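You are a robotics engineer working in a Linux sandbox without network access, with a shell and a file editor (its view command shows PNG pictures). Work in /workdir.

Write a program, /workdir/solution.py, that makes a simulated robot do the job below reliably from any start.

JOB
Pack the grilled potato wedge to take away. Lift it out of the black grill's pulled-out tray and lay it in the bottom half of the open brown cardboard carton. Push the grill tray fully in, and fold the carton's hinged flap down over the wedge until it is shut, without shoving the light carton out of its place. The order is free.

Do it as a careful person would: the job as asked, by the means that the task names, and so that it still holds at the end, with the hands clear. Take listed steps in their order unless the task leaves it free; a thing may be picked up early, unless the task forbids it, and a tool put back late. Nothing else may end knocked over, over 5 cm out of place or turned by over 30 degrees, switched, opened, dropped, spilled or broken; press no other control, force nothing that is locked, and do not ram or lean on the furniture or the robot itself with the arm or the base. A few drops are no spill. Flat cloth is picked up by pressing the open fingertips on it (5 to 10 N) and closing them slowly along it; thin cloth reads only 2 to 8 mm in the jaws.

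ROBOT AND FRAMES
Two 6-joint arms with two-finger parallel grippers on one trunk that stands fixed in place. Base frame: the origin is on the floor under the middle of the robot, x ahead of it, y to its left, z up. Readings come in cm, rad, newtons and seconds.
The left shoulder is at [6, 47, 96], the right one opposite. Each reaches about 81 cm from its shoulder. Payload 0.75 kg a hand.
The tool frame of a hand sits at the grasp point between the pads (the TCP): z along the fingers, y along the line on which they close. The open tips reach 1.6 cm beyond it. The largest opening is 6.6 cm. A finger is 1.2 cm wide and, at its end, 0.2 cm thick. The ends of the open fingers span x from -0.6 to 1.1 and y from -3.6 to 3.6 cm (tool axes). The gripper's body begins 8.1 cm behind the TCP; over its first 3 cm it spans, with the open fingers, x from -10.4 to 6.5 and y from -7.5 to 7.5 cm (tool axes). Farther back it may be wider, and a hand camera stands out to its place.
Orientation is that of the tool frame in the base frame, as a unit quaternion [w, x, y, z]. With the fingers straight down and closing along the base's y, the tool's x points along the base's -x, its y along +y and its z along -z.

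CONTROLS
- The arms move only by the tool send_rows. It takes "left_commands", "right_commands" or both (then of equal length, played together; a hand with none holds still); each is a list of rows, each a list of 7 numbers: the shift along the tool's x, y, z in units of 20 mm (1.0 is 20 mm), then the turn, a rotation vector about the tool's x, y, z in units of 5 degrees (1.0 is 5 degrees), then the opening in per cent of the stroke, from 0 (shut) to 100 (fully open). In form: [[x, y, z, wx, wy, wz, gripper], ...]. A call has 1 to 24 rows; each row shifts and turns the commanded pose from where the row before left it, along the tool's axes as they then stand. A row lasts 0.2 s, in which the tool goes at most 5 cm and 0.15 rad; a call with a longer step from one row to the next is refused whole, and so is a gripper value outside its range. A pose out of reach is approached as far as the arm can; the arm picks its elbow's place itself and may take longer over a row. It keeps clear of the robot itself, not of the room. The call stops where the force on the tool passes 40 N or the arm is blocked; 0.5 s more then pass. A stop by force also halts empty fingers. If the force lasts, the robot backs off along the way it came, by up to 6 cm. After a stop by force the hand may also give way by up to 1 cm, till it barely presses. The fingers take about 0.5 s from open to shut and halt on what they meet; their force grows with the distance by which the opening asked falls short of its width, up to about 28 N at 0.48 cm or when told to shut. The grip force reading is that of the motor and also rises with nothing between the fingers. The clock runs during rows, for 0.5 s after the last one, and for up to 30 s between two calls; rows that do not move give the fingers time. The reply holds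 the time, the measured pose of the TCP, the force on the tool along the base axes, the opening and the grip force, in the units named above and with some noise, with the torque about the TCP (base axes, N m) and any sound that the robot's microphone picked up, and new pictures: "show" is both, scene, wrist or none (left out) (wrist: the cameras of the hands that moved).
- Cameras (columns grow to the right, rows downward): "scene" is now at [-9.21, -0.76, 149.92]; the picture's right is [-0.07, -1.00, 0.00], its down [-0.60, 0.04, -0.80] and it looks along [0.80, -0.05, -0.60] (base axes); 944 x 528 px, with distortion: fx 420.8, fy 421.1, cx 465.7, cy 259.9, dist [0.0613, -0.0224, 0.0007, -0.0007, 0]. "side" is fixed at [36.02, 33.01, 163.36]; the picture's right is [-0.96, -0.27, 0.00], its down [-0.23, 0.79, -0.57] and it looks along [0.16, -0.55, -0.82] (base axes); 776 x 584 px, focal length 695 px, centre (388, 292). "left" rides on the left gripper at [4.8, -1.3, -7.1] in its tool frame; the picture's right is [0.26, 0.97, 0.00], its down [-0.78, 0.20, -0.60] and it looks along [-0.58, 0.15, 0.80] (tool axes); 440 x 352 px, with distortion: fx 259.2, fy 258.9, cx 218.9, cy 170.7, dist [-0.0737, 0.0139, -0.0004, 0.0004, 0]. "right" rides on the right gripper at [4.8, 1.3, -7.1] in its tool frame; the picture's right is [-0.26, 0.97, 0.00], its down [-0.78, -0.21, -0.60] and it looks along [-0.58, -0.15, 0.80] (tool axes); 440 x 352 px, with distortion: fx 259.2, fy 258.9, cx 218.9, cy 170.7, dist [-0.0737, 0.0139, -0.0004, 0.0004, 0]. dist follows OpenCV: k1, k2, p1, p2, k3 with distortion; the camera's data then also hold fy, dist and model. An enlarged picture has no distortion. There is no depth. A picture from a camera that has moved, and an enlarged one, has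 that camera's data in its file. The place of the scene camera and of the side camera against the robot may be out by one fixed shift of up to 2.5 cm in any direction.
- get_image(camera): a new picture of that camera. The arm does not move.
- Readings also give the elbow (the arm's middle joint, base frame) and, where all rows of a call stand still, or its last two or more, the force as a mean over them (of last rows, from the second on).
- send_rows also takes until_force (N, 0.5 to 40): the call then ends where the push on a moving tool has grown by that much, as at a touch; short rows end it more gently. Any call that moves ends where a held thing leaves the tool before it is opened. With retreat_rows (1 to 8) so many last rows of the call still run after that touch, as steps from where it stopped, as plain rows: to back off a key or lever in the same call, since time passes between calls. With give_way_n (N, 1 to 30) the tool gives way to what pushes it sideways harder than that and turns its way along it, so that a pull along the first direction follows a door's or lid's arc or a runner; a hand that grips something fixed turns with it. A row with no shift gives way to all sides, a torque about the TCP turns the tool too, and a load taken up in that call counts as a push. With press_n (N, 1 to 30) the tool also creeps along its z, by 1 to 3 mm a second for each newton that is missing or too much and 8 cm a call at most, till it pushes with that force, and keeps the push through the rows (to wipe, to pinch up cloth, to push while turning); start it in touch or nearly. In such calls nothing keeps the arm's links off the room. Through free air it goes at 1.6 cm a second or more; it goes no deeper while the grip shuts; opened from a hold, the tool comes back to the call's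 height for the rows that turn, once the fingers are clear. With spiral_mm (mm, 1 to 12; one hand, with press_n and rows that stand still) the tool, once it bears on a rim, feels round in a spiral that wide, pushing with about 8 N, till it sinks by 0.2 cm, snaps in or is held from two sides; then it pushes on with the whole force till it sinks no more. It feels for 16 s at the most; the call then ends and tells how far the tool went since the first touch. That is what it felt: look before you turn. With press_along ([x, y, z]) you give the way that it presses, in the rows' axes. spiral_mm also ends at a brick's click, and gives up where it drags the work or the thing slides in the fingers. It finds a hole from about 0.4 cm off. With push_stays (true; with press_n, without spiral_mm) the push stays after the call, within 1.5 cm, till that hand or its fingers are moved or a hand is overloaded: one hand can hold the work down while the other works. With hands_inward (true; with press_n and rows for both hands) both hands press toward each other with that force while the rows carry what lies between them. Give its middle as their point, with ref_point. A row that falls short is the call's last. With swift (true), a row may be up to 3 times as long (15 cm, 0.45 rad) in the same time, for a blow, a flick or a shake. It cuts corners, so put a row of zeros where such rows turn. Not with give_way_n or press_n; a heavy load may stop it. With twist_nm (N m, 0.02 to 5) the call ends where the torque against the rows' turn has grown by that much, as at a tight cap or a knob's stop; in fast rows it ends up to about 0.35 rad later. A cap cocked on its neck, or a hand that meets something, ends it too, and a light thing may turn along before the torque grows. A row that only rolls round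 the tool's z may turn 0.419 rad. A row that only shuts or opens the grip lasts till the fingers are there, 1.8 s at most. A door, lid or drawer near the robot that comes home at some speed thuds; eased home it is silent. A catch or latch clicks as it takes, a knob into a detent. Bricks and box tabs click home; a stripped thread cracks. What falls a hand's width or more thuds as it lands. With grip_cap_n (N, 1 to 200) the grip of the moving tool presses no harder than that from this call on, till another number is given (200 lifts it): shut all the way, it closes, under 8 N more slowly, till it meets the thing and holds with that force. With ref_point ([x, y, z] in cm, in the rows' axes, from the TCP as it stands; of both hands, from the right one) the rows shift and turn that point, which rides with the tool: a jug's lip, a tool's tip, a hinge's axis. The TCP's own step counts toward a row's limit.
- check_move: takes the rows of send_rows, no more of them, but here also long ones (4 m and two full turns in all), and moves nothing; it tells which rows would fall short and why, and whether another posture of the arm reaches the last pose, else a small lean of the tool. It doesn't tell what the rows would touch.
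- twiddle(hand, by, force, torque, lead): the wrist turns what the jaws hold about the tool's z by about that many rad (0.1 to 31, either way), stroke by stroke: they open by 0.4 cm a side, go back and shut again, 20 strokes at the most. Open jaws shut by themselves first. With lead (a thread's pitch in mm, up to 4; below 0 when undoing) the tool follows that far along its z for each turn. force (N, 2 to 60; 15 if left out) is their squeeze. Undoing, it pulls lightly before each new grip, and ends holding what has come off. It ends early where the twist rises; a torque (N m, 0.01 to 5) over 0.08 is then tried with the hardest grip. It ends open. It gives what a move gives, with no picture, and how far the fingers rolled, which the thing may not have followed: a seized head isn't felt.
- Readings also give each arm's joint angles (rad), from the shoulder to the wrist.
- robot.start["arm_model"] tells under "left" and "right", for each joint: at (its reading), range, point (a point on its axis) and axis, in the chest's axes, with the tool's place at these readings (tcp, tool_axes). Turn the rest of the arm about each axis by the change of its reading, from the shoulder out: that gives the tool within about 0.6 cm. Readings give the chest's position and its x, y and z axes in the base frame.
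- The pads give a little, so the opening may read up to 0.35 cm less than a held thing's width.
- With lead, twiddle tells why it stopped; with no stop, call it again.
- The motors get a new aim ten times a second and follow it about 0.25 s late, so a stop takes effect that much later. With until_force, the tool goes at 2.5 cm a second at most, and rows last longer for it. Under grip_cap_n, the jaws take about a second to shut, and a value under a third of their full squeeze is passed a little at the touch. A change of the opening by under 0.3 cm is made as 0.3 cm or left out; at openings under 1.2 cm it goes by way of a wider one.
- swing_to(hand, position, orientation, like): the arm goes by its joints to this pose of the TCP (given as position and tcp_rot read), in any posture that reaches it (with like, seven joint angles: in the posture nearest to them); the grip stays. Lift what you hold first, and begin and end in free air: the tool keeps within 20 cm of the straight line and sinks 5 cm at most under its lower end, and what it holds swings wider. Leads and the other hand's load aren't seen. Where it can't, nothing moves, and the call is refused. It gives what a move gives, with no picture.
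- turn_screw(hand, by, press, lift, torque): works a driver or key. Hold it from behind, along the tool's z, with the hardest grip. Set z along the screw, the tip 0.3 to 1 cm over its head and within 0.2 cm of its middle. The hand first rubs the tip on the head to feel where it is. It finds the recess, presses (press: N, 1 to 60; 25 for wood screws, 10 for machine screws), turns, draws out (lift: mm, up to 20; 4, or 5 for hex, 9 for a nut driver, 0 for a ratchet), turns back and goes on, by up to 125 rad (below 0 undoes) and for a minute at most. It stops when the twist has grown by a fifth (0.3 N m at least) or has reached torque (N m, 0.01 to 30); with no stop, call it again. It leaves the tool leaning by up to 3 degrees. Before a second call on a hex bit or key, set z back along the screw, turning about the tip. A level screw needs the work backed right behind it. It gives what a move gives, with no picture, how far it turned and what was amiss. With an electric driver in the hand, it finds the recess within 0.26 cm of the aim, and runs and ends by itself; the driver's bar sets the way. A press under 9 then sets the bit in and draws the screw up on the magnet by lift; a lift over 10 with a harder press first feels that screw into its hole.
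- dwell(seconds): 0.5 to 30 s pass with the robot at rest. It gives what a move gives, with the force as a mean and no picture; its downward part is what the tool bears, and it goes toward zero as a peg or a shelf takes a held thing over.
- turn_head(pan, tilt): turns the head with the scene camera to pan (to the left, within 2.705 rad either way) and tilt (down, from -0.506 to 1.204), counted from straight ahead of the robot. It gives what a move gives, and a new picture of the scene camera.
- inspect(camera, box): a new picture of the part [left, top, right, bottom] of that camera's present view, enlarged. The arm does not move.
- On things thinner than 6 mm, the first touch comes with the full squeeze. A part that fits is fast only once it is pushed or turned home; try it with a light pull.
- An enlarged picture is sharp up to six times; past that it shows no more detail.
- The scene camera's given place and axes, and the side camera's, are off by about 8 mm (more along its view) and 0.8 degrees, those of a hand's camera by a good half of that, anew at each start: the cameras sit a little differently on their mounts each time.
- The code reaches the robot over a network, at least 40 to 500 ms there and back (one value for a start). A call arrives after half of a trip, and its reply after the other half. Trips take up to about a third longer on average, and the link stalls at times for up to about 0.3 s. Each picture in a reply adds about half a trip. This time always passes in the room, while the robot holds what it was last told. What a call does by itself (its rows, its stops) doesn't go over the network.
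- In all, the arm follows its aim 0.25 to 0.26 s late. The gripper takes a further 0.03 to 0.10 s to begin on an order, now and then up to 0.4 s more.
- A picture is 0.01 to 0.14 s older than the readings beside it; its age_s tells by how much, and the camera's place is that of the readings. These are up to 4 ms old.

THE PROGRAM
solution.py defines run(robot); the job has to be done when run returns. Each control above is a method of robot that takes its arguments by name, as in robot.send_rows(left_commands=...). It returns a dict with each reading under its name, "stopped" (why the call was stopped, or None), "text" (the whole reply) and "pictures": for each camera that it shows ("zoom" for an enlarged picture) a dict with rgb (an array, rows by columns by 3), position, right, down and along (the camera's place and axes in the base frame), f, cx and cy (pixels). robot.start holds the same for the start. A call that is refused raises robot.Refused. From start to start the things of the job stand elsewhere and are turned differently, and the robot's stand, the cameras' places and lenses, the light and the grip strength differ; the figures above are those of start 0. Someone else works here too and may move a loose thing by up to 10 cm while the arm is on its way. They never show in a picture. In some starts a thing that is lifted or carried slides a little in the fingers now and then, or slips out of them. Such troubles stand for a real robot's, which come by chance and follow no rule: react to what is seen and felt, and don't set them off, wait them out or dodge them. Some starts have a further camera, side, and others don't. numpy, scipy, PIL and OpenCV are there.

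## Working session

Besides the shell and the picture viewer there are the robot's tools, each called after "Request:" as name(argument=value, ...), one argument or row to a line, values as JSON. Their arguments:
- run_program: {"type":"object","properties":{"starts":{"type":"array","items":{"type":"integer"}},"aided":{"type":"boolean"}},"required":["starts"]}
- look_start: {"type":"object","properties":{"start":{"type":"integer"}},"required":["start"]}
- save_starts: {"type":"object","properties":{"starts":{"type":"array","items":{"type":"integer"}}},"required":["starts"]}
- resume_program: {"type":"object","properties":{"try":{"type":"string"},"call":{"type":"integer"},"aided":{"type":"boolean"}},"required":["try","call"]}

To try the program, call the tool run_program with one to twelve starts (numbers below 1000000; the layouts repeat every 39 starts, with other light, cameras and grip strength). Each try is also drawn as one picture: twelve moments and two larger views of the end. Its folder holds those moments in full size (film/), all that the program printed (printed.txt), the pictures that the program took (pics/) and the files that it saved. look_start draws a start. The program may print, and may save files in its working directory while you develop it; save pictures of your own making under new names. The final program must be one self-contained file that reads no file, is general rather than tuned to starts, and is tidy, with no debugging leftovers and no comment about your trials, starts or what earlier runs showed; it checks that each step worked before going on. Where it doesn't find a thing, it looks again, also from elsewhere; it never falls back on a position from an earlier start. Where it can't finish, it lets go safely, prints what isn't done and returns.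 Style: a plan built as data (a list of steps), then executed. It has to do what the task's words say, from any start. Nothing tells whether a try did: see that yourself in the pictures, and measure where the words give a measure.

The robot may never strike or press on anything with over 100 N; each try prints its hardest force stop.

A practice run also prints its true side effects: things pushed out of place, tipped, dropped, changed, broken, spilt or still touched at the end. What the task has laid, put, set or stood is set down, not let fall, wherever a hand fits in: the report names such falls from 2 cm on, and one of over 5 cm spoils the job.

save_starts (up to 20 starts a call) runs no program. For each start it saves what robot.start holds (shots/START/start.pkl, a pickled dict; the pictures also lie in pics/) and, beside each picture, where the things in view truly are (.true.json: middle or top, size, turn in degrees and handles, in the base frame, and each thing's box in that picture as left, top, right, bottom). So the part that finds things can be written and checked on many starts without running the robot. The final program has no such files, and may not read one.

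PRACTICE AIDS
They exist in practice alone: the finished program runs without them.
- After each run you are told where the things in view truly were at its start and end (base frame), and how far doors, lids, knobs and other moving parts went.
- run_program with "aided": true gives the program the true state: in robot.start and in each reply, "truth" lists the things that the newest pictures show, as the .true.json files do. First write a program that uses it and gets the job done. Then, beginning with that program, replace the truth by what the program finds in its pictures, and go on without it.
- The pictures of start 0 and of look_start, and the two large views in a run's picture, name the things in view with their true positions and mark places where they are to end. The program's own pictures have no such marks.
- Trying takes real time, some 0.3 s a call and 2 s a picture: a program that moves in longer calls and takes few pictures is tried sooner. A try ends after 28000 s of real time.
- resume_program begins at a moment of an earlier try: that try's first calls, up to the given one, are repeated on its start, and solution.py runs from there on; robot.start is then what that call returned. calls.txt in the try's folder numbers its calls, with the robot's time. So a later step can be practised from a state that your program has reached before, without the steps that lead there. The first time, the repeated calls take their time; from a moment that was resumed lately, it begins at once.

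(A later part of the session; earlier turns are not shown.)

```bash
cd /workdir; cat src/a_base.py; cat src/c_arm.py
```

```text
"""Pack a potato wedge: lay it in the carton, push the grill tray in, fold the flap shut.

Lengths are in cm and angles in rad. The world is the base frame as the scene camera sees it; each
arm learns how its own readings differ from that. A hand pose is six numbers: the place of the TCP,
the yaw of the tool's -x, and the lean of the fingers (a horizontal vector as long as the angle).
"""
import itertools
from dataclasses import dataclass, replace
from typing import Callable

import cv2
import numpy as np
from scipy.interpolate import BSpline
from scipy.ndimage import map_coordinates
from scipy.optimize import least_squares
from scipy.spatial.transform import Rotation

X, Y, Z = np.eye(3)
FINGERS_DOWN = np.diag([-1.0, 1.0, -1.0])


class Setback(Exception):
    """A step did not go as planned; the message says what was seen or felt."""


# ---------------------------------------------------------------------------------------- geometry

def turn(vector):
    """Rotation matrices from rotation vectors."""
    vector = np.asarray(vector, float)
    return Rotation.from_rotvec(vector.reshape(-1, 3)).as_matrix().reshape(vector.shape + (3,))


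def about(axis, angle):
    return turn(np.asarray(angle, float)[..., None] * axis)


def wrap(angle):
    return (angle + np.pi) % (2 * np.pi) - np.pi


def heading(yaw):
    return np.stack([np.cos(yaw), np.sin(yaw), np.zeros_like(yaw)], -1)


def bearing(vector):
    return np.arctan2(vector[..., 1], vector[..., 0])


def length(vector):
    return np.linalg.norm(vector, axis=-1)


def choices(*options):
    """Every combination of the options, as one array for each of them."""
    return np.array(list(itertools.product(*options)), float).T


def frames(poses):
    """The tool's axes, as columns, for hand poses."""
    lean = np.stack([poses[..., 5], -poses[..., 4], np.zeros_like(poses[..., 4])], -1)
    return turn(lean) @ about(Z, poses[..., 3]) @ FINGERS_DOWN


def pose_of(place, frame):
    fingers = frame[:, 2]
    across = max(length(fingers[:2]), 1e-9)
    lean = fingers[:2] / across * np.arctan2(across, -fingers[2])
    upright = turn([lean[1], -lean[0], 0]).T @ frame
    return np.r_[place, bearing(-upright[:, 0]), lean]


def poses_at(place, yaw, pitch, roll, point):
    """Poses that put a point of the tool at a place; pitch leans along the yaw, roll across it."""
    lean = pitch[:, None] * heading(yaw) + roll[:, None] * heading(yaw + np.pi / 2)
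    poses = np.c_[np.broadcast_to(place, lean.shape), yaw, lean[:, :2]]
    poses[:, :3] -= (frames(poses) @ point[..., None])[..., 0]
    return poses


def shifted(poses, by):
    by = np.asarray(by, float)
    return poses + np.concatenate([by, np.zeros_like(by)], -1)


def between(start, end, step, swing=0.1):
    """Poses from just after start up to end, at most step and swing apart."""
    gap = end - start
    count = int(max(length(gap[:3]) / step, length(gap[3:]) / swing)) + 1
    return start + np.arange(1, count + 1)[:, None] / count * gap


@dataclass(frozen=True)
class Box:
    """Something to keep the hand away from. The fingers may touch it where their radius is under touch."""
    centre: np.ndarray
    axes: np.ndarray
    half: np.ndarray
    margin: float
    touch: float = 0.0

    @classmethod
    def spanning(cls, origin, axes, low, high, margin, touch=0.0):
        low, high = np.array(low, float), np.array(high, float)
        return cls(origin + axes @ (low + high) / 2, axes, np.abs(high - low) / 2, margin, touch)

    def distance(self, points):
        excess = np.abs((points - self.centre) @ self.axes) - self.half
        return length(np.maximum(excess, 0)) + np.minimum(excess.max(-1), 0)


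# -------------------------------------------------------------------------------------- the things

@dataclass(frozen=True)
class Carton:
    """A clamshell of two tapered halves. Yaw points from the hinge to the front wall."""
    base: np.ndarray
    yaw: float
    flap: float

    FLOOR, RIM, HEIGHT, CORNER = 5.5, 6.5, 3.6, 0.7
    HINGE, FLAP_MIDDLE, FLAP_TOP, FLAP_DEPTH = 6.62, 6.7, 5.65, 3.45
    TAB_HALF, TAB_START, TAB_END = 1.85, 12.9, 14.4
    THICKNESS = 0.25

    @property
    def axes(self):
        return about(Z, self.yaw)

    @property
    def hinge(self):
        return self.base + self.axes @ [-self.HINGE, 0, self.HEIGHT]

    @property
    def flap_axes(self):
        """Columns: away from the hinge, along the hinge, out of the flap's top."""
        return self.axes @ about(Y, -self.flap)

    @property
    def middle(self):
        return (self.base + self.hinge + self.flap_axes @ [self.FLAP_MIDDLE, 0, self.FLAP_DEPTH]) / 2

    @classmethod
    def rounded_square(cls, half, height):
        arc = heading(np.linspace(0, np.pi / 2, 4)) * cls.CORNER + [half - cls.CORNER, half - cls.CORNER, height]
        return np.concatenate([arc * [a, b, 1] for a in (1, -1) for b in (1, -1)])

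    def hulls(self):
        """Corner points of the bottom half, the flap and its tab."""
        bottom = np.r_[self.rounded_square(self.FLOOR, 0), self.rounded_square(self.RIM, self.HEIGHT)]
        flap = np.r_[self.rounded_square(self.RIM, 0), self.rounded_square(self.FLAP_TOP, self.FLAP_DEPTH)]
        tab = choices((self.TAB_START, self.TAB_END), (-self.TAB_HALF, self.TAB_HALF), (0.1, 0.25)).T
        hinge, flap_axes = self.hinge, self.flap_axes
        return [self.base + bottom @ self.axes.T,
                hinge + (flap + self.FLAP_MIDDLE * X) @ flap_axes.T,
                hinge + tab @ flap_axes.T]

    @classmethod
    def walls(cls, origin, axes, lower, upper, height, margin):
        slant = np.arctan2(upper - lower, height)
        half = np.array([0.1, max(lower, upper) - 0.3, np.hypot(upper - lower, height) / 2])
        sides = [axes @ about(Z, quarter * np.pi / 2) for quarter in range(4)]
        return [Box(origin + side @ [(lower + upper) / 2, 0, height / 2], side @ about(Y, slant), half, margin)
                for side in sides]

    def bottom_boxes(self, margin=1.8):
        return self.walls(self.base, self.axes, self.FLOOR, self.RIM, self.HEIGHT, margin)

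    def flap_boxes(self, margin=2.2):
        """The flap's top, its tab and its four walls."""
        axes, top = self.flap_axes, self.FLAP_TOP
        centre = self.hinge + axes[:, 0] * self.FLAP_MIDDLE
        return [Box.spanning(centre, axes, (-top, -top, self.FLAP_DEPTH - 0.2), (top, top, self.FLAP_DEPTH), margin),
                Box.spanning(self.hinge, axes, (self.TAB_START, -self.TAB_HALF, 0),
                             (self.TAB_END, self.TAB_HALF, 0.3), margin),
                *self.walls(centre, axes, self.RIM, top, self.FLAP_DEPTH, margin)]

    def boxes(self):
        return self.bottom_boxes() + self.flap_boxes()

    def gap(self, points):
        """How far points on the worktop lie from the carton's foot."""
        return length(np.maximum(np.abs((points - self.base) @ self.axes)[..., :2] - self.FLOOR, 0))

    def adjusted(self, change):
        return Carton(self.base + change[:3], self.yaw + change[3], self.flap + change[4])

    def differs(self, other):
        """How far, roughly, any part lies from the same part of the other."""
        return max(length(a - b).max() for a, b in zip(self.hulls(), other.hulls()))


@dataclass(frozen=True)
class Grill:
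    """Front is the foot of the middle of its front face, yaw points inward, out is the tray's travel."""
    front: np.ndarray
    yaw: float
    out: float = 0.0

    HALF_WIDTH, DEPTH, HEIGHT, SLOT, TABLE_EDGE = 19.8, 24.7, 9.2, 6.2, 20.0
    RUNNER = (0.1, 17.55, 5.0)
    TRAY_HALF, TRAY_FLOOR, TRAY_RIM, TRAY_WALL, TRAY_LIP = 18.0, 2.0, 3.4, 1.7, 2.8

    @property
    def axes(self):
        return about(Z, self.yaw)

    def local(self, point):
        return (point - self.front) @ self.axes

    def at(self, inward, left, up):
        return self.front + self.axes @ [inward, left, up]

    def box(self, low, high, margin, touch=0.0):
        return Box.spanning(self.front, self.axes, low, high, margin, touch)

    def body_boxes(self):
        """The housing round its slot, and the waffle iron and the round pail in a row with it."""
        wide, half = self.HALF_WIDTH, self.TRAY_HALF
        return [self.box((0, -wide, self.SLOT), (self.DEPTH, wide, self.HEIGHT), 1.8),
                self.box((0, half, 0), (self.DEPTH, wide, self.HEIGHT), 1.5),
                self.box((0, -half, 0), (self.DEPTH, -wide, self.HEIGHT), 1.5),
                self.box((1, wide, 0), (self.DEPTH, wide + 21, self.HEIGHT), 1.5),
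                *[Box(self.at(20.5, 50.4, 11), about(Z, sixth * np.pi / 3), np.array([9.3, 5.4, 11]), 2.0)
                  for sixth in range(3)]]

    def tray_boxes(self):
        half, wall, rim = self.TRAY_HALF, -self.out - self.TRAY_WALL, self.TRAY_RIM
        return [self.box((wall, -half, 0), (5, half, self.TRAY_FLOOR), 1.5, touch=1.0),
                self.box((wall, half - 0.4, 0), (0, half + 0.2, rim), 0.8),
                self.box((wall, 0.4 - half, 0), (0, -half - 0.2, rim), 0.8),
                self.box((-self.out - self.TRAY_LIP, -half, 0), (wall + 0.4, half, rim), 0.8)]

    def in_tray(self, point):
        inward, left, _ = self.local(point)
        return -self.out - self.TRAY_WALL < inward < 4 and abs(left) < self.TRAY_HALF


@dataclass(frozen=True)
class Wedge:
    """Foot is the point on its support under its middle; seen is how much of its length showed."""
    foot: np.ndarray
    yaw: float
    seen: float

    LENGTH, HALF_WIDTH, HALF_HEIGHT = 6.8, 0.85, 0.6


# ---------------------------------------------------------------------------------------- the arms

UPPER_ARM, FOREARM, HAND = 30.59, 30.0, 19.97
SHOULDER = np.array([6.0, 47.0, 0.0])
STROKE, PINCH_OPENING, RELEASE_OPENING = 6.6, 2.7, 3.2
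GRIP_FORCE, SHUT_FORCE = 4.0, 10.0
TIP = np.array([0.3, 0.0, 1.6])
EASY_REACH, FULL_REACH = 56.5, 59.3

# Spheres that fill a finger (x, y beyond the pad, z, radius) and the rest of the hand.
FINGER = np.array([[0.0, 0.15, 1.3, 0.3], [0.6, 0.15, 1.3, 0.3], [-0.2, 0.45, 0.4, 0.5], [0.7, 0.45, 0.4, 0.5],
                   [-0.4, 0.7, -0.6, 0.7], [0.8, 0.7, -0.6, 0.7], [-0.6, 0.95, -1.8, 0.95], [0.9, 0.95, -1.8, 0.95],
                   [-1.0, 1.2, -3.2, 1.2], [1.1, 1.2, -3.2, 1.2], [-1.5, 1.4, -4.7, 1.5], [1.5, 1.4, -4.7, 1.5],
                   [0.0, 1.2, -6.4, 1.9]])
BODY = np.array([[x, y, -8.5, 1.8] for x in (-1.3, 1.3) for y in (-6.1, -3.1, 0, 3.1, 6.1)]
                + [[3.2, 0, -10, 2], [-5.5, 0, -11.2, 2.4], [-9.2, -0.8, -11.2, 2.9], [-9.2, 0.8, -11.2, 2.9],
                   [-1.4, 0, -11.8, 3], [0, 0, -14.5, 3.2], [0, 0, -17.3, 3.4], [0, 0, -20, 3.9]])
HAND_CAMERA = np.array([5.1, -1.3, -8.2, 1.7])


def joint_angles(wrist, frame):
    """Waist, shoulder, elbow, forearm roll, wrist pitch and wrist spin; wrist counts from the shoulder."""
    span = np.clip(length(wrist), 5, UPPER_ARM + FOREARM - 0.01)
    waist = bearing(wrist)
    shoulder = (np.arccos(wrist[..., 2] / length(wrist))
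                - np.arccos((UPPER_ARM ** 2 + span ** 2 - FOREARM ** 2) / (2 * UPPER_ARM * span)))
    elbow = np.arccos((span ** 2 - UPPER_ARM ** 2 - FOREARM ** 2) / (2 * UPPER_ARM * FOREARM))
    hand = about(Y, -shoulder - elbow) @ about(Z, -waist) @ frame
    return np.stack([waist, shoulder, elbow, np.arctan2(hand[..., 1, 2], hand[..., 0, 2]),
                     np.arccos(np.clip(hand[..., 2, 2], -1, 1)), np.arctan2(hand[..., 2, 1], -hand[..., 2, 0])], -1)


def linkage(angles):
    """Elbow, wrist and TCP, counted from the shoulder, and the tool's axes."""
    upper = about(Z, angles[..., 0]) @ about(Y, angles[..., 1])
    fore = upper @ about(Y, angles[..., 2])
    frame = fore @ about(Z, angles[..., 3]) @ about(Y, angles[..., 4]) @ about(Z, angles[..., 5])
    elbow = UPPER_ARM * upper[..., 2]
    wrist = elbow + FOREARM * fore[..., 2]
    return elbow, wrist, wrist + HAND * frame[..., 2], frame


def friction_lead(angles, way):
    """How far each joint's aim must run ahead, given the way that it last moved."""
    lead = way * np.array([0.003, 0.007, 0.009, 0.003, 0.004, 0.003])
    if way[1] < 0:
        lead[1] = -0.0008 * max(length(linkage(angles)[1][:2]) - 11, 5)
    return lead


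class Arm:
    """One arm, moved in world poses.

    It learns the shift from its readings to the world (offset), the errors in its joints' zeros (bias)
    and how far its camera sits from the stated place (mount).
    """

    def __init__(self, robot, side):
        self.robot, self.side = robot, side
        self.sign = 1 if side == "left" else -1
        self.anchor = np.array(robot.start["chest position"], float) + SHOULDER * [1, self.sign, 1]
        self.offset, self.bias, self.mount = np.zeros(3), np.zeros(6), np.zeros(3)
        self.aligned = False
        self.note(robot.start)
        self.opening, self.grip_cap = STROKE, 200
        self.reset_aim()

    def note(self, reply):
        w, x, y, z = reply[f"{self.side}_tcp_rot"]
        self.read_place = np.array(reply[f"{self.side}_position"], float)
        self.read_frame = Rotation.from_quat([x, y, z, w]).as_matrix()
        self.read_angles = joint_angles(self.read_place - HAND * self.read_frame[:, 2] - self.anchor, self.read_frame)
        self.width = reply[f"{self.side}_width"]

    def reset_aim(self):
        self.aim = (self.read_place, self.read_frame)
        self.goal, self.way, self.trim = self.read_angles, np.zeros(6), np.zeros(6)

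    @property
    def shoulder(self):
        return self.anchor + self.offset

    @property
    def place(self):
        return self.shoulder + linkage(self.read_angles + self.bias)[2]

    @property
    def frame(self):
        return linkage(self.read_angles + self.bias)[3]

    @property
    def tip(self):
        return self.place + self.frame @ TIP

    @property
    def pose(self):
        return self.unwound(pose_of(self.place, self.frame))

    @property
    def rest_pose(self):
        return np.r_[self.shoulder + [29, 2 * self.sign - 5, 20], 0, 0.9, 0]

    @property
    def parked(self):
        return length(self.place - self.rest_pose[:3]) < 3

    @property
    def holding(self):
        return self.grip_cap == GRIP_FORCE and 0.5 < self.width < 2.8

    def calibrate(self, place, frame):
        """Explains where the hand was seen to be, with errors that are small at the fingertips in usual postures."""
        usual = joint_angles(choices(np.linspace(27, 54, 4), [0], [9]).T, FINGERS_DOWN)

        def misfit(errors):
            bias, offset = errors[:6], errors[6:]
            _, _, reach, axes = linkage(self.read_angles + bias)
            return np.r_[(self.anchor + offset + reach - place) / 0.25,
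                         Rotation.from_matrix(axes @ frame.T).as_rotvec() / 0.008,
                         (linkage(usual + bias)[2] - linkage(usual)[2]).ravel() / 1.4, bias / 0.045, offset / 1.7]

        self.bias, self.offset = np.split(least_squares(misfit, np.zeros(9)).x, [6])
        self.aligned = True

    def wrists(self, poses):
        return poses[..., :3] - HAND * frames(poses)[..., 2] - self.shoulder

    def angles(self, poses):
        """The joint angles for the poses, as the motors will read them."""
        return joint_angles(self.wrists(poses), frames(poses)) - self.bias

    def unwound(self, poses):
        """The same poses, with the yaw that the wrist reaches without passing its end stop."""
        poses, angles = np.array(poses, float), self.angles(poses)
        centre = angles[..., 0] - wrap(angles[..., 5])
        poses[..., 3] = centre + wrap(poses[..., 3] - centre)
        return poses

    def drawn_in(self, poses, limit=EASY_REACH + 1):
        """The poses, moved level toward the shoulder where the wrist would lie beyond the limit."""
        wrist = self.wrists(poses)
        out = length(wrist[..., :2])
        excess = np.maximum(out - np.sqrt(np.maximum(limit ** 2 - wrist[..., 2] ** 2, 1)), 0)
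        return shifted(poses, -excess[..., None] * heading(bearing(wrist)))

    def strain(self, poses):
        """A cost for postures near the arm's limits; infinite beyond them."""
        _, _, elbow, roll, pitch, spin = np.moveaxis(np.abs(self.angles(poses)), -1, 0)
        span = (UPPER_ARM + FOREARM) * np.cos(elbow / 2)
        nearness = np.stack([(span - EASY_REACH) / (FULL_REACH - EASY_REACH), (20 - span) / 6, (roll - 1.3) / 0.9,
                             (pitch - 1.95) / 0.18, (0.5 - pitch) / 0.3, (spin - 2.6) / 0.3], -1)
        return np.where(nearness.max(-1) > 1, np.inf, 2 * (np.maximum(nearness, 0) ** 2).sum(-1))

    def spheres(self, poses, opening):
        """Centres and radii of the spheres that fill the fingers, the hand and the forearm at each pose."""
        fingers = np.r_[FINGER + [0, opening / 2, 0, 0], (FINGER + [0, opening / 2, 0, 0]) * [1, -1, 1, 1]]
        hand = np.r_[fingers, BODY, [HAND_CAMERA * [1, self.sign, 1, 1]]]
        centres = poses[:, None, :3] + hand[:, :3] @ np.swapaxes(frames(poses), 1, 2)
        elbow, wrist, _, _ = linkage(self.angles(poses) + self.bias)
        forearm = self.shoulder + wrist[:, None] + np.linspace(0.13, 0.65, 5)[:, None] * (elbow - wrist)[:, None]
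        return np.concatenate([centres, forearm], 1), np.r_[hand[:, 3], [3.6] * 5]

    def crowding(self, poses, opening, boxes, load=(), wider=1.0):
        """For each pose: 0 where every box has its margin, 1 where something touches, more where it cuts in."""
        centres, radii = self.spheres(poses, opening)
        bulk = np.where(np.arange(len(radii)) < 2 * len(FINGER), radii, np.inf)
        if len(load):
            carried = poses[:, None, :3] + load @ np.swapaxes(frames(poses), 1, 2)
            centres = np.concatenate([centres, carried], 1)
            radii, bulk = (np.r_[values, [Wedge.HALF_HEIGHT] * len(load)] for values in (radii, bulk))
        worst = np.zeros(len(poses))
        for box in boxes:
            gaps = (box.distance(centres) - radii)[:, bulk > box.touch]
            worst = np.maximum(worst, 1 - gaps.min(1) / (box.margin * wider))
        return worst

    def shadows(self, margin):
        """Convex shapes round the whole arm as it stands, for telling what it hides in a picture."""
        centres, radii = self.spheres(self.pose[None], self.width)
        elbow, wrist, _, _ = linkage(self.read_angles + self.bias)
        ball = choices(*[(-1, 0, 1)] * 3).T
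        ball = ball[length(ball) > 0]
        ball /= length(ball)[:, None]
        links = [self.shoulder + np.r_[a + ball * (4.5 + margin), b + ball * (4.5 + margin)]
                 for a, b in ((0 * elbow, elbow), (elbow, wrist))]
        return [centre + ball * (radius + margin) for centre, radius in zip(centres[0], radii)] + links

    def send(self, rows, show="none"):
        reply = self.robot.send_rows(**{f"{self.side}_commands": rows}, show=show, grip_cap_n=self.grip_cap)
        self.note(reply)
        if reply["stopped"] or "out of reach" in reply["text"]:
            self.reset_aim()
            raise Setback(f"the {self.side} arm was stopped: {reply['stopped'] or 'out of reach'}")
        return reply

    def rest(self, count, show="none"):
        return self.send([[0.0] * 6 + [100 * self.opening / STROKE]] * count, show)

    def rows_to(self, angles):
        """The rows that take the aim to these joint angles, allowing for friction."""
        moving = np.abs(angles - self.goal) > 3e-4
        self.way = np.where(moving, np.sign(angles - self.goal), self.way)
        self.goal = angles
        _, _, place, frame = linkage(angles + friction_lead(angles, self.way) + self.trim)
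        return self.rows_for(place + self.anchor, frame)

    def rows_for(self, place, frame):
        shift, swing = place - self.aim[0], Rotation.from_matrix(self.aim[1].T @ frame).as_rotvec()
        count = int(max(length(shift) / 4.5, length(swing) / 0.14)) + 1
        rows = [[*((self.aim[1] @ turn(swing * k / count)).T @ shift / count / 2),
                 *(np.degrees(swing) / count / 5), 100 * self.opening / STROKE] for k in range(count)]
        self.aim = (place, frame)
        return np.array(rows).tolist()

    def relax(self):
        """Takes the aim back to where the hand is, so that it touches without pressing."""
        rows = self.rows_for(self.read_place, self.read_frame)
        self.reset_aim()
        self.send(rows)

    def follow(self, poses, learn=True):
        """Moves through the poses, a row each. In free air, what is left over trims later aims."""
        if np.isinf(self.strain(poses[-1:])).any() and length(self.wrists(poses[-1])) > FULL_REACH + 0.8:
            raise Setback(f"a pose lies beyond the {self.side} arm's reach")
        self.goal = self.read_angles if learn else self.goal
        rows = [row for angles in self.angles(poses) for row in self.rows_to(angles)]
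        for first in range(0, len(rows), 24):
            self.send(rows[first:first + 24])
        if learn:
            self.trim = np.clip(self.trim + 0.7 * wrap(self.goal - self.read_angles), -0.03, 0.03)

    def glide(self, pose, step=1.0, stride=2.5):
        """A straight, careful move in short calls that ends close to the pose."""
        for stop in between(self.pose, self.unwound(pose), stride, 0.3):
            self.follow(between(self.pose, stop, step))
        self.settle(pose)

    def settle(self, pose, within=0.25):
        for _ in range(3):
            if length(self.place - pose[:3]) > within:
                self.follow(pose[None])

    def feel(self, pose, direction, free, limit, halts=1, lag=0.12, step=0.2):
        """Creeps on from a pose until something halts the hand; returns how far it got, or None.

        The hand has to stand still for so many steps and trail its aim by the lag, or by more within the free distance.
        """
        start, reached, stood = (self.place - pose[:3]) @ direction, 0.0, 0
        for ahead in np.arange(1, round(limit / step) + 3) * step:
            self.follow(shifted(pose, direction * (start + ahead))[None], learn=False)
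            before, reached = reached, (self.place - pose[:3]) @ direction - start
            stood = stood + 1 if reached - before < 0.4 * step else 0
            if stood >= halts and ahead - reached > (lag if start + reached > free else 0.8):
                self.relax()
                return start + reached
        return None

    def grip(self, opening, cap=200):
        self.opening, self.grip_cap = opening, cap
        self.rest(6 if cap == GRIP_FORCE else 2)

    def view(self):
        """A picture of the hand's camera, which is given in the tool frame."""
        picture = Picture(self.rest(1, show="wrist")["pictures"][self.side])
        picture.origin = (picture.origin - self.read_place) @ self.read_frame + self.mount
        picture.axes = self.read_frame.T @ picture.axes
        return picture

    def look(self):
        """A picture of the hand's camera, which is placed in the world."""
        picture = self.view()
        picture.origin = self.place + self.frame @ picture.origin
        picture.axes = self.frame @ picture.axes
        picture.hide(self.shadows(0.4)[:2 * len(FINGER)])
        return picture

    def travel(self, pose, boxes, top):
        """Goes up, across and down to a pose, no higher than it takes to keep clear."""
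        start, end = self.pose, self.unwound(pose)
        limit = max(EASY_REACH + 1, length(self.wrists(np.array([start, end]))).max())
        routes = []
        for height in np.r_[np.arange(min(start[2], end[2]), top, 1.5), top]:
            corners = [start] + [shifted(p, Z * max(height - p[2], 0)) for p in (start, end)] + [end]
            legs = [self.drawn_in(between(a, b, 2.0), limit) for a, b in zip(corners, corners[1:])
                    if length(a - b) > 0.01]
            path = np.concatenate(legs or [end[None]])
            crowd = self.crowding(path, max(self.opening, self.width), boxes, wider=1.7)
            awkward = np.isinf(self.strain(path)).sum()
            cost = 20 * crowd.max() ** 2 + (crowd ** 2).sum() + 0.1 * height + 0.5 * awkward
            routes.append((cost, len(routes), legs))
        for leg in min(routes)[2]:
            for part in np.array_split(leg, len(leg) // 12 + 1):
                self.follow(part)
        self.settle(end)
```

```bash
cd /workdir; cat src/e_job.py
```

```text
# ------------------------------------------------------------------------- what the robot knows

WORKTOP_AIM = np.array([42.0, -12.0, 80.0])
HEAD_SWEEP = ((0, 0), (0.35, -0.1), (-0.35, -0.1), (0, -0.3))
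BENCH_FRONT, BENCH_TOP = 17.5, -12.7
FLAP_OPEN, FLAP_AJAR = np.radians([85, 110, 135]), np.radians([0, 25, 55])


class Job:
    """The robot, and the things as they were last seen."""

    def __init__(self, robot):
        self.robot = robot
        self.arms = [Arm(robot, "right"), Arm(robot, "left")]
        self.scene = Picture(robot.start["pictures"]["scene"])
        self.carton = self.grill = self.table = self.wedge = None
        self.carrier, self.hold, self.taken_at = self.arms[0], None, None
        self.pinches = self.slides = self.misses = 0
        self.mirages = []
        self.fumbled = self.laid = self.packed = self.tray_home = self.flap_home = False

    @property
    def top(self):
        """A height for the TCP that clears everything on the worktop."""
        return self.table + 27

    def fixtures(self):
        bench = self.arms[0].shoulder * [0, 0, 1] + self.arms[0].offset * [1, 1, 0]
        return [Box.spanning(self.table * Z, np.eye(3), (0, -100, -10), (100, 100, 0), 1.5, touch=1.0),
                Box.spanning(bench, np.eye(3), (-40, -62, BENCH_TOP - 5), (BENCH_FRONT, 62, BENCH_TOP), 2.0),
                *self.grill.body_boxes()]

    def obstacles(self):
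        return self.fixtures() + self.grill.tray_boxes() + self.carton.boxes()

    def travel(self, arm, pose):
        """Takes one empty hand to a pose, with the other out of its way."""
        for other in self.arms:
            if other is not arm:
                self.park(other)
        arm.travel(pose, self.obstacles(), self.top)

    def carry(self, pose):
        """Takes the held wedge, low and smoothly, to over a pose."""
        arm, boxes = self.carrier, self.fixtures() + self.grill.tray_boxes()
        path = plan_carry(arm, pose, self.hold.load, self.carton, self.grill, boxes)
        arm.follow(eased([arm.pose, path[0]], 1.5))
        arm.follow(eased(path, 2.6))

    def set_down(self, pose):
        """Lowers the held wedge till it rests, near this pose, and lets go of it."""
        arm, above = self.carrier, shifted(pose, 1.2 * Z)
        arm.follow(eased([arm.pose, above], 1.5))
        arm.settle(above, 0.5)
        if arm.feel(above, -Z, 0.3, 3) is None:
            raise Setback("the wedge did not come to rest")
        arm.grip(RELEASE_OPENING)
        arm.glide(shifted(arm.pose, 2 * Z))

    def park(self, arm):
        """Takes a hand out of the way: with the wedge, to over where that was taken from."""
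        if arm.holding:
            self.carry(self.taken_at)
        elif self.grill is None and not arm.parked:
            arm.follow(between(arm.pose, arm.rest_pose, 3))
        elif not arm.parked:
            arm.travel(arm.rest_pose, self.obstacles(), self.top)

    def back_off(self, arm, distance=8):
        """Takes a hand up and away from what it was working at, by the way with most room."""
        ways = [Z + share * away for share in (0, 0.5, 1.5) for away in (-arm.frame[:, 2], -self.grill.axes[:, 0])]
        ends = [arm.drawn_in(shifted(arm.pose, way * distance / length(way)), FULL_REACH - 1) for way in ways]
        paths = [between(arm.pose, end, 1.5) for end in ends]
        arm.follow(min(paths, key=lambda path: (arm.crowding(path, arm.width, self.obstacles()) ** 2).sum()))

    def seen(self, data):
        picture = Picture(data)
        for arm in self.arms:
            picture.hide(arm.shadows(1.5 if arm.aligned else 4))
        return picture

    def aim_head(self, pan, tilt):
        sight = WORKTOP_AIM - self.scene.origin
        reply = self.robot.turn_head(pan=float(bearing(sight) + pan),
                                     tilt=float(min(np.arctan2(-sight[2], length(sight[:2])) + tilt, 1.2)))
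        self.scene = self.seen(reply["pictures"]["scene"])

    def look(self, centre, half_width):
        """An enlarged picture of the scene camera round a point."""
        size = np.array(self.scene.hidden.shape[::-1])
        half = size * min(half_width * self.scene.scale(centre) / size[0], 0.5)
        middle = np.clip(self.scene.project(centre), half, size - half)
        box = [int(edge) for edge in (*(middle - half), *(middle + half))]
        return self.seen(self.robot.inspect(camera="scene", box=box)["pictures"]["zoom"])

    def carton_stays(self):
        """Looks whether the carton still stands as last seen, and keeps what it sees if so.

        The angle of a flap that an arm partly hides can't be told, and is left as it was.
        """
        picture = self.look(self.carton.middle, 30)
        flap = picture.cover(self.carton.hulls()[1:])
        swing = 1e-4 if (flap & picture.hidden).sum() > 0.03 * flap.sum() else 0.2
        fit = fit_carton(picture, self.carton, np.zeros(8), [1, 1, 0.1, 0.1, swing] + [1e-4] * 3, picture.origin)
        stays = fit.overlap > 0.8 and fit.carton.differs(self.carton) < 1.2
        if stays and fit.good:
            self.carton = fit.carton
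        return stays

    def find_carton(self):
        """Finds the carton anew. At first it is open, and its foot gives the height of the worktop."""
        first = self.grill is None
        table, spread = (WORKTOP_AIM[2], 3) if first else (self.table, 0.1)
        for sweep in HEAD_SWEEP:
            self.aim_head(*sweep)
            for pixels in map(pixels_of, patches(self.scene.tan > TAN)[:3]):
                middle = self.scene.cast(pixels.mean(0), table + 5)
                if len(pixels) < 50 * self.scene.scale(middle) ** 2 or length(middle - WORKTOP_AIM) > 55:
                    continue
                picture = self.look(middle, 30)
                fit = max((search_carton(picture, middle - 5 * Z, flaps, spread)
                           for flaps in ([FLAP_OPEN] if first else [FLAP_OPEN, FLAP_AJAR])), key=lambda fit: fit.merit)
                if fit.good:
                    self.carton, self.table = fit.carton, fit.carton.base[2] if first else table
                    return
            for arm in self.arms:
                self.park(arm)
        raise Setback("the carton is not to be seen")

    def update_carton(self):
        """Returns whether the carton has moved, having found it again if so."""
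        moved = not self.carton_stays()
        if moved:
            self.find_carton()
        return moved

    def find_grill(self):
        for sweep in HEAD_SWEEP:
            self.aim_head(*sweep)
            rough, _ = locate_grill(self.scene, self.table)
            picture = self.look(rough.at(0, 0, 4), 42)
            grill, quality = locate_grill(picture, self.table, rough)
            out, clearness = tray_travel(picture, grill)
            if quality > 0.45 and clearness > 0.08:
                self.grill = replace(grill, out=out)
                return
        raise Setback("the grill and its tray are not to be seen")

    def wedge_in(self, picture, passed_over=()):
        """The loose wedge in a picture, if there is one apart from the places to pass over."""
        return next((wedge for wedge in loose_wedges(picture, self.carton, self.grill)
                     if all(length(wedge.foot - place) > 2.5 for place in passed_over)), None)

    def seen_again(self, picture):
        """The wedge as a closer picture shows it. If it isn't there, far views of that place are no longer trusted."""
        for wedge in loose_wedges(picture, self.carton, self.grill):
            if length(wedge.foot - self.wedge.foot) < 4:
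                return wedge
        self.mirages.append(self.wedge.foot)
        raise Setback("the wedge is no longer where it was seen")

    def look_from_above(self, arm, place, distance):
        self.travel(arm, plan_view(arm, place, distance, self.obstacles(), self.carton.boxes()))
        if arm.opening != STROKE:
            arm.grip(STROKE)
        return arm.look()

    def look_in_carton(self):
        """Looks whether the wedge lies in the carton; a fainter mark will do once it was felt to rest there."""
        self.update_carton()
        for distance in (24, 29):
            mark = floor_mark(self.look_from_above(self.carrier, self.carton.base, distance), self.carton)
            self.packed = mark > (0.018 if self.laid else 0.032)
            if self.packed:
                break
        return self.packed

    def find_wedge(self):
        """Looks from where the cameras are, then from above; None if the wedge has got into the carton."""
        places = [self.grill.at(-9, left, Grill.TRAY_FLOOR) for left in (0, 22, -10, 45)]
        pictures = [self.carrier.look()] + [self.look(place, 36) for place in places[:2]]
        sightings = filter(None, [self.wedge_in(picture, self.mirages) for picture in pictures])
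        wedge = max(sightings, key=lambda wedge: min(wedge.seen, 5.5), default=None)
        if self.pinches and not (wedge and self.grill.in_tray(wedge.foot)) and self.look_in_carton():
            return None
        if wedge:
            return wedge
        round_carton = self.carton.base + 9 * heading(self.carton.yaw + np.arange(4) * np.pi / 2)
        for place in [self.wedge.foot] * bool(self.wedge) + places + list(round_carton):
            arm = min(self.arms, key=lambda arm: length(arm.shoulder - place) + 20 * (not arm.aligned))
            self.align(arm)
            wedge = (self.wedge_in(self.look_from_above(arm, place, 30))
                     or self.wedge_in(self.look(place, 36), self.mirages))
            if wedge:
                return wedge
        raise Setback("the wedge is not to be seen")

    def align(self, arm):
        """Learns where the hand truly is and how it is turned, from its view of the carton."""
        for distance in (33, 38, 29, 35):
            if arm.aligned:
                return
            arm.grip(STROKE)
            self.travel(arm, plan_view(arm, self.carton.middle, distance, self.obstacles()))
            if self.update_carton():
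                continue
            fit = sight_carton(arm.look(), self.carton, arm.place, 1.5 if self.arms[0].aligned else 2.5)
            error = self.carton.base - fit.carton.base
            if fit.good and length(arm.offset + error) < 6.5 and length(fit.twist) < 0.25:
                arm.calibrate(arm.place + error, turn(fit.twist) @ arm.frame)
                for other in self.arms:
                    other.offset = other.offset if other.aligned else arm.offset
        if not arm.aligned:
            raise Setback(f"the {arm.side} hand's camera does not show the carton where the scene camera does")
```

```bash
cd /workdir; cat src/f_run.py; cat dev/t_f1.py dev/t_f0.py dev/world.py dev/ed.py
```

```text
# --------------------------------------------------------------------------------------- the steps

def clear_view(job):
    """Opens and parks both hands, and lets each camera find its place from the fingers."""
    for arm in job.arms:
        arm.grip(STROKE)
        job.park(arm)
        offset, quality = finger_offset(arm.view(), arm.width / 2)
        if quality > 0.5:
            arm.mount = arm.mount + offset


def hands_clear(job):
    return all(arm.parked for arm in job.arms)


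def survey(job):
    job.find_carton()
    job.find_grill()
    job.align(job.arms[0])


def surveyed(job):
    return job.arms[0].aligned


def approach(job, arm, pinch):
    """Comes down over the wedge, looking on the way; returns the pinch as the last look corrects it."""
    for distance in (11, 5.5, 2.8):
        if distance > 10:
            arm.grip(STROKE)
            job.travel(arm, pinch.backed(arm, distance))
        else:
            arm.glide(pinch.backed(arm, distance))
        seen = job.seen_again(arm.look())
        along = heading(seen.yaw)
        slack = max(Wedge.LENGTH - seen.seen - 0.3, 0) / 2
        error = seen.foot - job.wedge.foot
        error -= along * np.clip(error @ along, -slack, slack)
        swing = wrap(seen.yaw - job.wedge.yaw)
        if length(error) > 2 or abs(swing if distance > 10 else wrap(2 * swing) / 2) > 0.3:
            raise Setback("the wedge lies otherwise than it first seemed")
        job.wedge = replace(job.wedge, foot=job.wedge.foot + error)
        pinch = replace(pinch, pose=shifted(pinch.pose, error))
        if arm.opening != PINCH_OPENING:
            arm.grip(PINCH_OPENING)
    return pinch


def touch_down(job, arm, pose):
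    """Stands the fingertips on what the wedge lies on; returns how much lower than the pose that is."""
    arm.glide(shifted(pose, 1.5 * Z))
    depth = arm.feel(pose, -Z, -0.8, 3)
    if depth is None or depth < -0.9 - 0.3 * job.misses:
        job.misses += 1
        raise Setback("the fingertips did not come to rest beside the wedge")
    return depth


def take_hold(job, arm, pinch, hold, most_crowding):
    """Stands the fingertips round the wedge, which also tells their true height, and closes them gently."""
    job.fumbled = True
    if pinch.crowding > most_crowding:
        raise Setback("there is no room for the fingers round the wedge")
    job.align(arm)
    job.carrier, job.hold = arm, hold
    depth = touch_down(job, arm, approach(job, arm, pinch).pose)
    arm.grip(0, GRIP_FORCE)
    if not arm.holding:
        raise Setback("the fingers closed without the wedge")
    arm.offset = arm.offset + np.clip(depth, -0.8, 0.4) * Z
    job.taken_at, job.fumbled = arm.pose, False


def best_arm(job, plan):
    """The right arm with its plan, unless that is poor and the left arm's is clearly better."""
    right, left = job.arms
    first = plan(right)
    second = plan(left) if first[0].cost > 6 else first
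    return (left, *second) if second[0].cost < first[0].cost - 3 else (right, *first)


def slide_wedge(job):
    """Catches the wedge wherever the fingers fit and slides it to where it can be gripped well."""
    job.slides += 1
    arm, catch, hold = best_arm(job, lambda arm: plan_catch(arm, job.wedge, job.carton, job.obstacles()))
    take_hold(job, arm, catch, hold, 1.3 if job.grill.in_tray(job.wedge.foot) else 0.9)
    end = shifted(arm.pose, plan_slide(arm, job.wedge, hold, job.grill, job.obstacles()) + 0.1 * Z)
    arm.follow(between(arm.pose, end, 0.6), learn=False)
    arm.grip(PINCH_OPENING)
    job.back_off(arm)


def cornered(job):
    """Whether the wedge lies or leans close by the carton, and the last try to take it has failed."""
    return job.fumbled and job.carton.gap(job.wedge.foot) < 6.5 and not job.grill.in_tray(job.wedge.foot)


def sweep_wedge(job):
    """Sweeps the wedge away from the carton's wall with the shut fingers."""
    job.fumbled = False
    arm, start, shifts = best_arm(job, lambda arm: plan_sweep(arm, job.wedge, job.carton, job.grill, job.obstacles()))
    if start.crowding > 0.95 or start.cost > 60:
        raise Setback("there is no room for the fingers between the wedge and the carton")
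    job.align(arm)
    job.carrier = arm
    arm.grip(0, SHUT_FORCE)
    job.travel(arm, start.backed(arm, 7))
    depth = touch_down(job, arm, start.pose)
    arm.follow(eased(shifted(start.pose, shifts + (0.1 - depth) * Z), 0.6), learn=False)
    job.back_off(arm)
    job.update_carton()


def make_room(job):
    """Finds the wedge. If the fingers have no room round it, moves it, or first the tray if it lies beside that."""
    job.update_carton()
    job.wedge = job.find_wedge()
    if not (has_room(job) or job.grill.in_tray(job.wedge.foot) or job.tray_home) and tray_free(job):
        push_tray(job)
        job.wedge = job.find_wedge()
    if not has_room(job):
        (sweep_wedge if cornered(job) else slide_wedge)(job)
        job.wedge = job.find_wedge()


def has_room(job):
    """Whether a good pinch is within reach, if one is needed; less will do after a slide than after a miss."""
    if job.packed or cornered(job):
        return job.packed
    grasp = best_arm(job, lambda arm: plan_grasp(arm, job.wedge, job.carton, job.obstacles(), job.pinches, {}))[1]
    return grasp.crowding < 1 and grasp.cost < max(3 + 3 * job.slides - job.misses, 2)


def pick_up_wedge(job):
    boxes = job.obstacles()

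    def plan(arm):
        holds = {(side, pitch): Hold(pitch, -side * PINCH_ROLLS[0]) for side in (1, -1) for pitch in PITCHES}
        later = {key: min(plan_laying(arm, job.carton, boxes, hold, (-0.3, -0.15, 0, 0.15, 0.3)).cost, 30)
                 for key, hold in holds.items()}
        return plan_grasp(arm, job.wedge, job.carton, boxes, job.pinches, later)

    arm, grasp, hold = best_arm(job, plan)
    take_hold(job, arm, grasp, hold, 1.0)
    job.pinches, job.laid = job.pinches + 1, False
    rise = np.array([0.1, 0.2, 0.35, 0.55, 0.8, 1.1, 1.4, 1.7, 1.95, 2.1])[:, None] * grasp.back / grasp.back[2]
    arm.follow(shifted(arm.pose, rise))


def wedge_held(job):
    job.carrier.rest(1)
    return job.carrier.holding


def lay_wedge(job):
    arm = job.carrier
    job.update_carton()
    laying = plan_laying(arm, job.carton, job.obstacles(), job.hold, np.arange(-4, 5) * 0.1, arm.pose[3])
    if laying.crowding > 1:
        raise Setback("there is no room for the hand in the carton")
    job.carry(laying.pose)
    if not job.carton_stays():
        raise Setback("the carton is no longer where it was seen")
    job.set_down(laying.pose)
    job.laid = True
    arm.glide(laying.backed(arm, 9))


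def wedge_in_carton(job):
    return job.look_in_carton()


def wedge_loose(job):
    return not job.packed


def tray_free(job):
    """Whether the tray can slide in without catching the flap, which may overhang its rim."""
    return min(box.distance(job.carton.hulls()[1]).min() for box in job.grill.tray_boxes()) > 2


def push_tray(job):
    arm, grill = job.arms[0], job.grill
    start, end = plan_push(arm, grill, job.fixtures() + job.carton.boxes())
    arm.grip(0, SHUT_FORCE)
    job.travel(arm, shifted(start, 6 * Z))
    arm.glide(start)
    arm.follow(between(start, end, 0.8), learn=False)
    depth = arm.feel(end, grill.axes[:, 0], 0.5, 6, halts=2, lag=0.3)
    job.tray_home = depth is not None and depth > 0.5
    job.grill = replace(grill, out=0.0)
    arm.glide(shifted(end, 2 * Z))
    job.park(arm)


def tray_in(job):
    job.find_grill()
    return job.tray_home and job.grill.out < 1.5


def tray_out(job):
    return not tray_in(job)


def fold_stroke(job):
    """Folds the flap till about shut, or part of the way where that is easier; returns the arm and its last pose."""
    job.update_carton()
    boxes = job.fixtures() + job.grill.tray_boxes()
    finals = (0.0, 1.1) if job.carton.flap > 1.4 else (0.0,)
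    cost, _, final, arm = min(
        (plan_folding(arm, job.carton, boxes, final)[0] + 2 * final + (not arm.aligned), arm.sign, final, arm)
        for arm in job.arms for final in finals)
    if cost > 25:
        raise Setback("neither hand can get behind the flap")
    job.align(arm)
    _, stroke = plan_folding(arm, job.carton, boxes, final)
    arm.grip(0, SHUT_FORCE)
    job.travel(arm, stroke[0])
    if not job.carton_stays():
        raise Setback("the carton is no longer where it was seen")
    swing = stroke[1:] if final else stroke[1:-2]
    for part in np.array_split(swing, len(swing) // 12 + 1):
        arm.follow(part)
    job.carton = replace(job.carton, flap=final)
    return arm, stroke[-1]


def fold_flap(job):
    """Folds the flap down and presses it lightly till it lies on the rim."""
    arm, end = fold_stroke(job)
    if job.carton.flap:
        job.back_off(arm, 4)
        arm, end = fold_stroke(job)
    depth = arm.feel(end, -Z, -1.0, 3.5, halts=2, lag=0.45)
    job.flap_home = depth is not None and depth > -1.0
    arm.glide(shifted(arm.pose, 3 * Z))
    job.park(arm)


def flap_shut(job):
    job.update_carton()
    return job.flap_home and job.carton.flap < 0.12


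def free_hands(job):
    """Lifts any empty hand that is still down among the things."""
    for arm in job.arms:
        if job.grill is not None and not arm.holding and arm.tip[2] < job.table + 9:
            job.back_off(arm)


def hands_free(job):
    return job.grill is None or all(arm.holding or arm.tip[2] > job.table + 4 for arm in job.arms)


def let_go(job):
    """Puts a wedge that is still held back where it was taken from, and parks both hands."""
    if job.carrier.holding:
        job.carry(job.taken_at)
        job.set_down(job.taken_at)
    free_hands(job)
    for arm in job.arms:
        job.park(arm)


# ---------------------------------------------------------------------------------------- the plan

@dataclass(frozen=True)
class Step:
    """Act does the step and check tells whether it worked; a step that is not due is left out."""
    name: str
    act: Callable
    check: Callable
    tries: int
    due: Callable = lambda job: True


SEARCH = Step("find the wedge and make room round it", make_room, has_room, 14, due=wedge_loose)
PLAN = [
    Step("clear the view", clear_view, hands_clear, 3),
    Step("find the carton and the grill", survey, surveyed, 3),
    SEARCH,
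    Step("lift the wedge out", pick_up_wedge, wedge_held, 30, due=wedge_loose),
    Step("lay the wedge in the carton", lay_wedge, wedge_in_carton, 12, due=wedge_loose),
    Step("push the tray in", push_tray, tray_in, 3, due=tray_free),
    Step("fold the flap shut", fold_flap, flap_shut, 4),
    Step("push the tray in", push_tray, tray_in, 3, due=tray_out),
]
RECOVER = Step("free the hands", free_hands, hands_free, 2)
FINISH = Step("let go and take the hands clear", let_go, hands_clear, 3)


def attempt(job, step):
    """Runs a step and its check once if it is due, and returns whether all is well."""
    try:
        if step.due(job):
            step.act(job)
            if not step.check(job):
                raise Setback("its check failed")
    except (Setback, job.robot.Refused, ValueError) as trouble:
        print(f"{step.name}: {trouble}")
        return False
    return True


def insist(job, step):
    return any(attempt(job, step) for _ in range(step.tries))


def execute(job, plan):
    """Works through the plan and returns the names of the steps that are left undone.

    A lost wedge sends it back to the search, and nothing is shut before the wedge is packed.
    """
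    index, failures, undone = 0, [0] * len(plan), set()
    while index < len(plan):
        step = plan[index]
        if attempt(job, step):
            undone.discard(step.name)
            index += 1
            continue
        undone.add(step.name)
        failures[index] += 1
        insist(job, RECOVER)
        if failures[index] == step.tries:
            if not job.packed:
                break
            index += 1
        elif step.due is wedge_loose and not job.carrier.holding:
            index = plan.index(SEARCH)
    return undone | {step.name for step in plan[index:]}


def run(robot):
    job = Job(robot)
    undone = execute(job, PLAN)
    if not insist(job, FINISH):
        undone.add(FINISH.name)
    if undone:
        print("Not done: " + "; ".join(sorted(undone)))
    else:
        print("Done: the wedge is in the carton, the tray is in and the flap is shut.")
from world import *
import time,sys,glob,re
from multiprocessing import Pool
def worlds(s):
    if s<20:return world(s)[0]
    if s>=1000:
        job=world(0)[0];r=np.random.default_rng(s);c=job.carton
        job.carton=replace(c,base=c.base+np.r_[r.normal(0,1.2,2),0],yaw=c.yaw+r.normal(0,.25));return job
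    return random_world(s)[0]
def judge(arm,carton,boxes,st,final):
    down=arm.drawn_in(shifted(st[0],np.arange(0,12)[:,None]*Z),max(EASY_REACH+1,length(arm.wrists(st[0]))))
    ce,r=arm.spheres(down,0)
    flap=min((b.distance(ce)-r).min() for b in carton.flap_boxes())
    ce,r=arm.spheres(np.r_[down,st],0)
    fix=min((b.distance(ce)-r).min() for b in boxes[1:]);table=(boxes[0].distance(ce)-r).min()
    return flap,fix,table
def one(s):
    job=worlds(s);job.grill=replace(job.grill,out=0.0);boxes=job.fixtures()+job.grill.tray_boxes();t=time.time()
    cost,_,final,arm,st=min((c+2*final+(arm.sign>0),arm.sign,final,arm,st) for arm in job.arms for final in(0.0,1.1) for c,st in[plan_folding(arm,job.carton,boxes,final)])
    return (s,*job.carton.base[:2],job.grill.front[0],np.degrees(wrap(job.carton.yaw)),arm.side[0],final,cost,*judge(arm,job.carton,boxes,st,final),length(st[0,4:]),time.time()-t)
if __name__=='__main__':
    S=list(range(20))+list(range(20,100))+list(range(1000,1008))
    with Pool(2) as P:res=P.map(one,S)
    for r in sorted(res,key=lambda r:-r[7])[:30]:print('%4d c(%.0f,%.0f) g%.0f yaw%5.0f %s fin%.1f cost%5.1f flap%5.1f fix%5.1f table%5.1f lean%.1f t%.0f'%r)
    print('flap<0.7:',sum(r[8]<.7 for r in res if r[0]<1000),'of 100; t',np.mean([r[-1] for r in res]))
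from world import *
job,_=world(0)
job.table=77.3;job.carton=Carton(np.array([48.94,2.8,77.28]),3.46,1.94);job.grill=Grill(np.array([58.52,-35.74,77.3]),0.065,0.0)
arm=job.arms[1];arm.bias=np.radians([-0.5,1.14,-0.59,1.26,1.54,0.52]);arm.offset=np.array([0.24,-0.5,-2.06])
boxes=job.fixtures()+job.grill.tray_boxes()
for final in(0,1.1):
    c,st=plan_folding(arm,job.carton,boxes,final);print(final,c,st[0],'span',length(arm.wrists(st[0])),'strain',arm.strain(st).max(),arm.angles(st[0]))
    for lift in(0,2,4,6,8,10,12):
        for lim in(FULL_REACH-1,max(EASY_REACH+1,length(arm.wrists(st[0])))):
            p=arm.drawn_in(shifted(st[:1],lift*Z),lim)
            ce,r=arm.spheres(p,0)
            print('  ',lift,p[0,:3],'flap gap',[round((b.distance(ce)-r).min(),1) for b in job.carton.flap_boxes()],'fix',round(min((b.distance(ce)-r).min() for b in job.grill.body_boxes()),1),end='')
        print()
"""offline jobs built from the truth of saved starts"""
import sys;sys.path.insert(0,'/workdir/dev')
from util import *
import prog
from prog import *
np.set_printoptions(precision=2,suppress=True,linewidth=200)
class Fake:
    def __init__(s,start):s.start=start
def world(s):
    T=truth(s);job=Job(Fake(load(s)));job.table=80.0
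    job.carton=Carton(np.array(T['floor']['top'])-0.2*Z,np.radians(T['floor']['yaw']-90),np.radians(110.2))
    g=np.array(T['party grill']['centre']) if 'party grill' in T else np.array(T['grill tray']['centre'])+[21.3,1.2,0];job.grill=Grill(np.r_[g[:2]+[-12.4,-0.87],80],np.radians(4),17.0)
    w=T.get('potato wedge')
    wedge=w and Wedge(np.r_[w['centre'][:2],82.0],np.radians(w['yaw']),6.8)
    return job,wedge
if __name__=='__main__':
    for s in range(20):
        job,w=world(s);c=job.carton
        print(s,c.base[:2],round(np.degrees(wrap(c.yaw))),'flap mid',(c.hinge+c.flap_axes@[6.7,0,1.7])[:2],'grill',job.grill.front[:2],'wedge',w and (job.grill.local(w.foot)[:2],round(np.degrees(w.yaw))))
def random_world(seed):
    rng=np.random.default_rng(seed);job,_=world(0)
    tx=rng.choice([35.2,35.2,40.2,40.2,40.2,45.2,50.2]);ty=-40.2 if tx<36 and rng.random()<.3 else -35.2
    job.grill=Grill(np.array([tx+8.9,ty+0.33,80]),np.radians(4),17.0)
    while True:
        job.carton=Carton(np.array([tx+rng.uniform(-7.2,2.8),ty+rng.uniform(26,42),80]),rng.uniform(-np.pi,np.pi),np.radians(110.2))
        pts=np.concatenate(job.carton.hulls())
        if min(b.distance(pts).min() for b in job.grill.tray_boxes()+job.grill.body_boxes())>0.7:break
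    return job,Wedge(np.array([tx+rng.uniform(-7,8),ty+rng.uniform(-4,14),82.0]),rng.uniform(-np.pi,np.pi),6.8)
def put(arm,pose):
    arm.read_angles=arm.angles(pose);_,_,p,f=linkage(arm.read_angles);arm.read_place=p+arm.anchor;arm.read_frame=f;arm.width=1.4
def sub(p,a,b):
    p='/workdir/'+p;s=open(p).read();assert s.count(a)==1,(p,a,s.count(a));open(p,'w').write(s.replace(a,b))
def part(p,a,b):
    s=open('/workdir/'+p).read();return s[s.index(a):s.index(b)]
```

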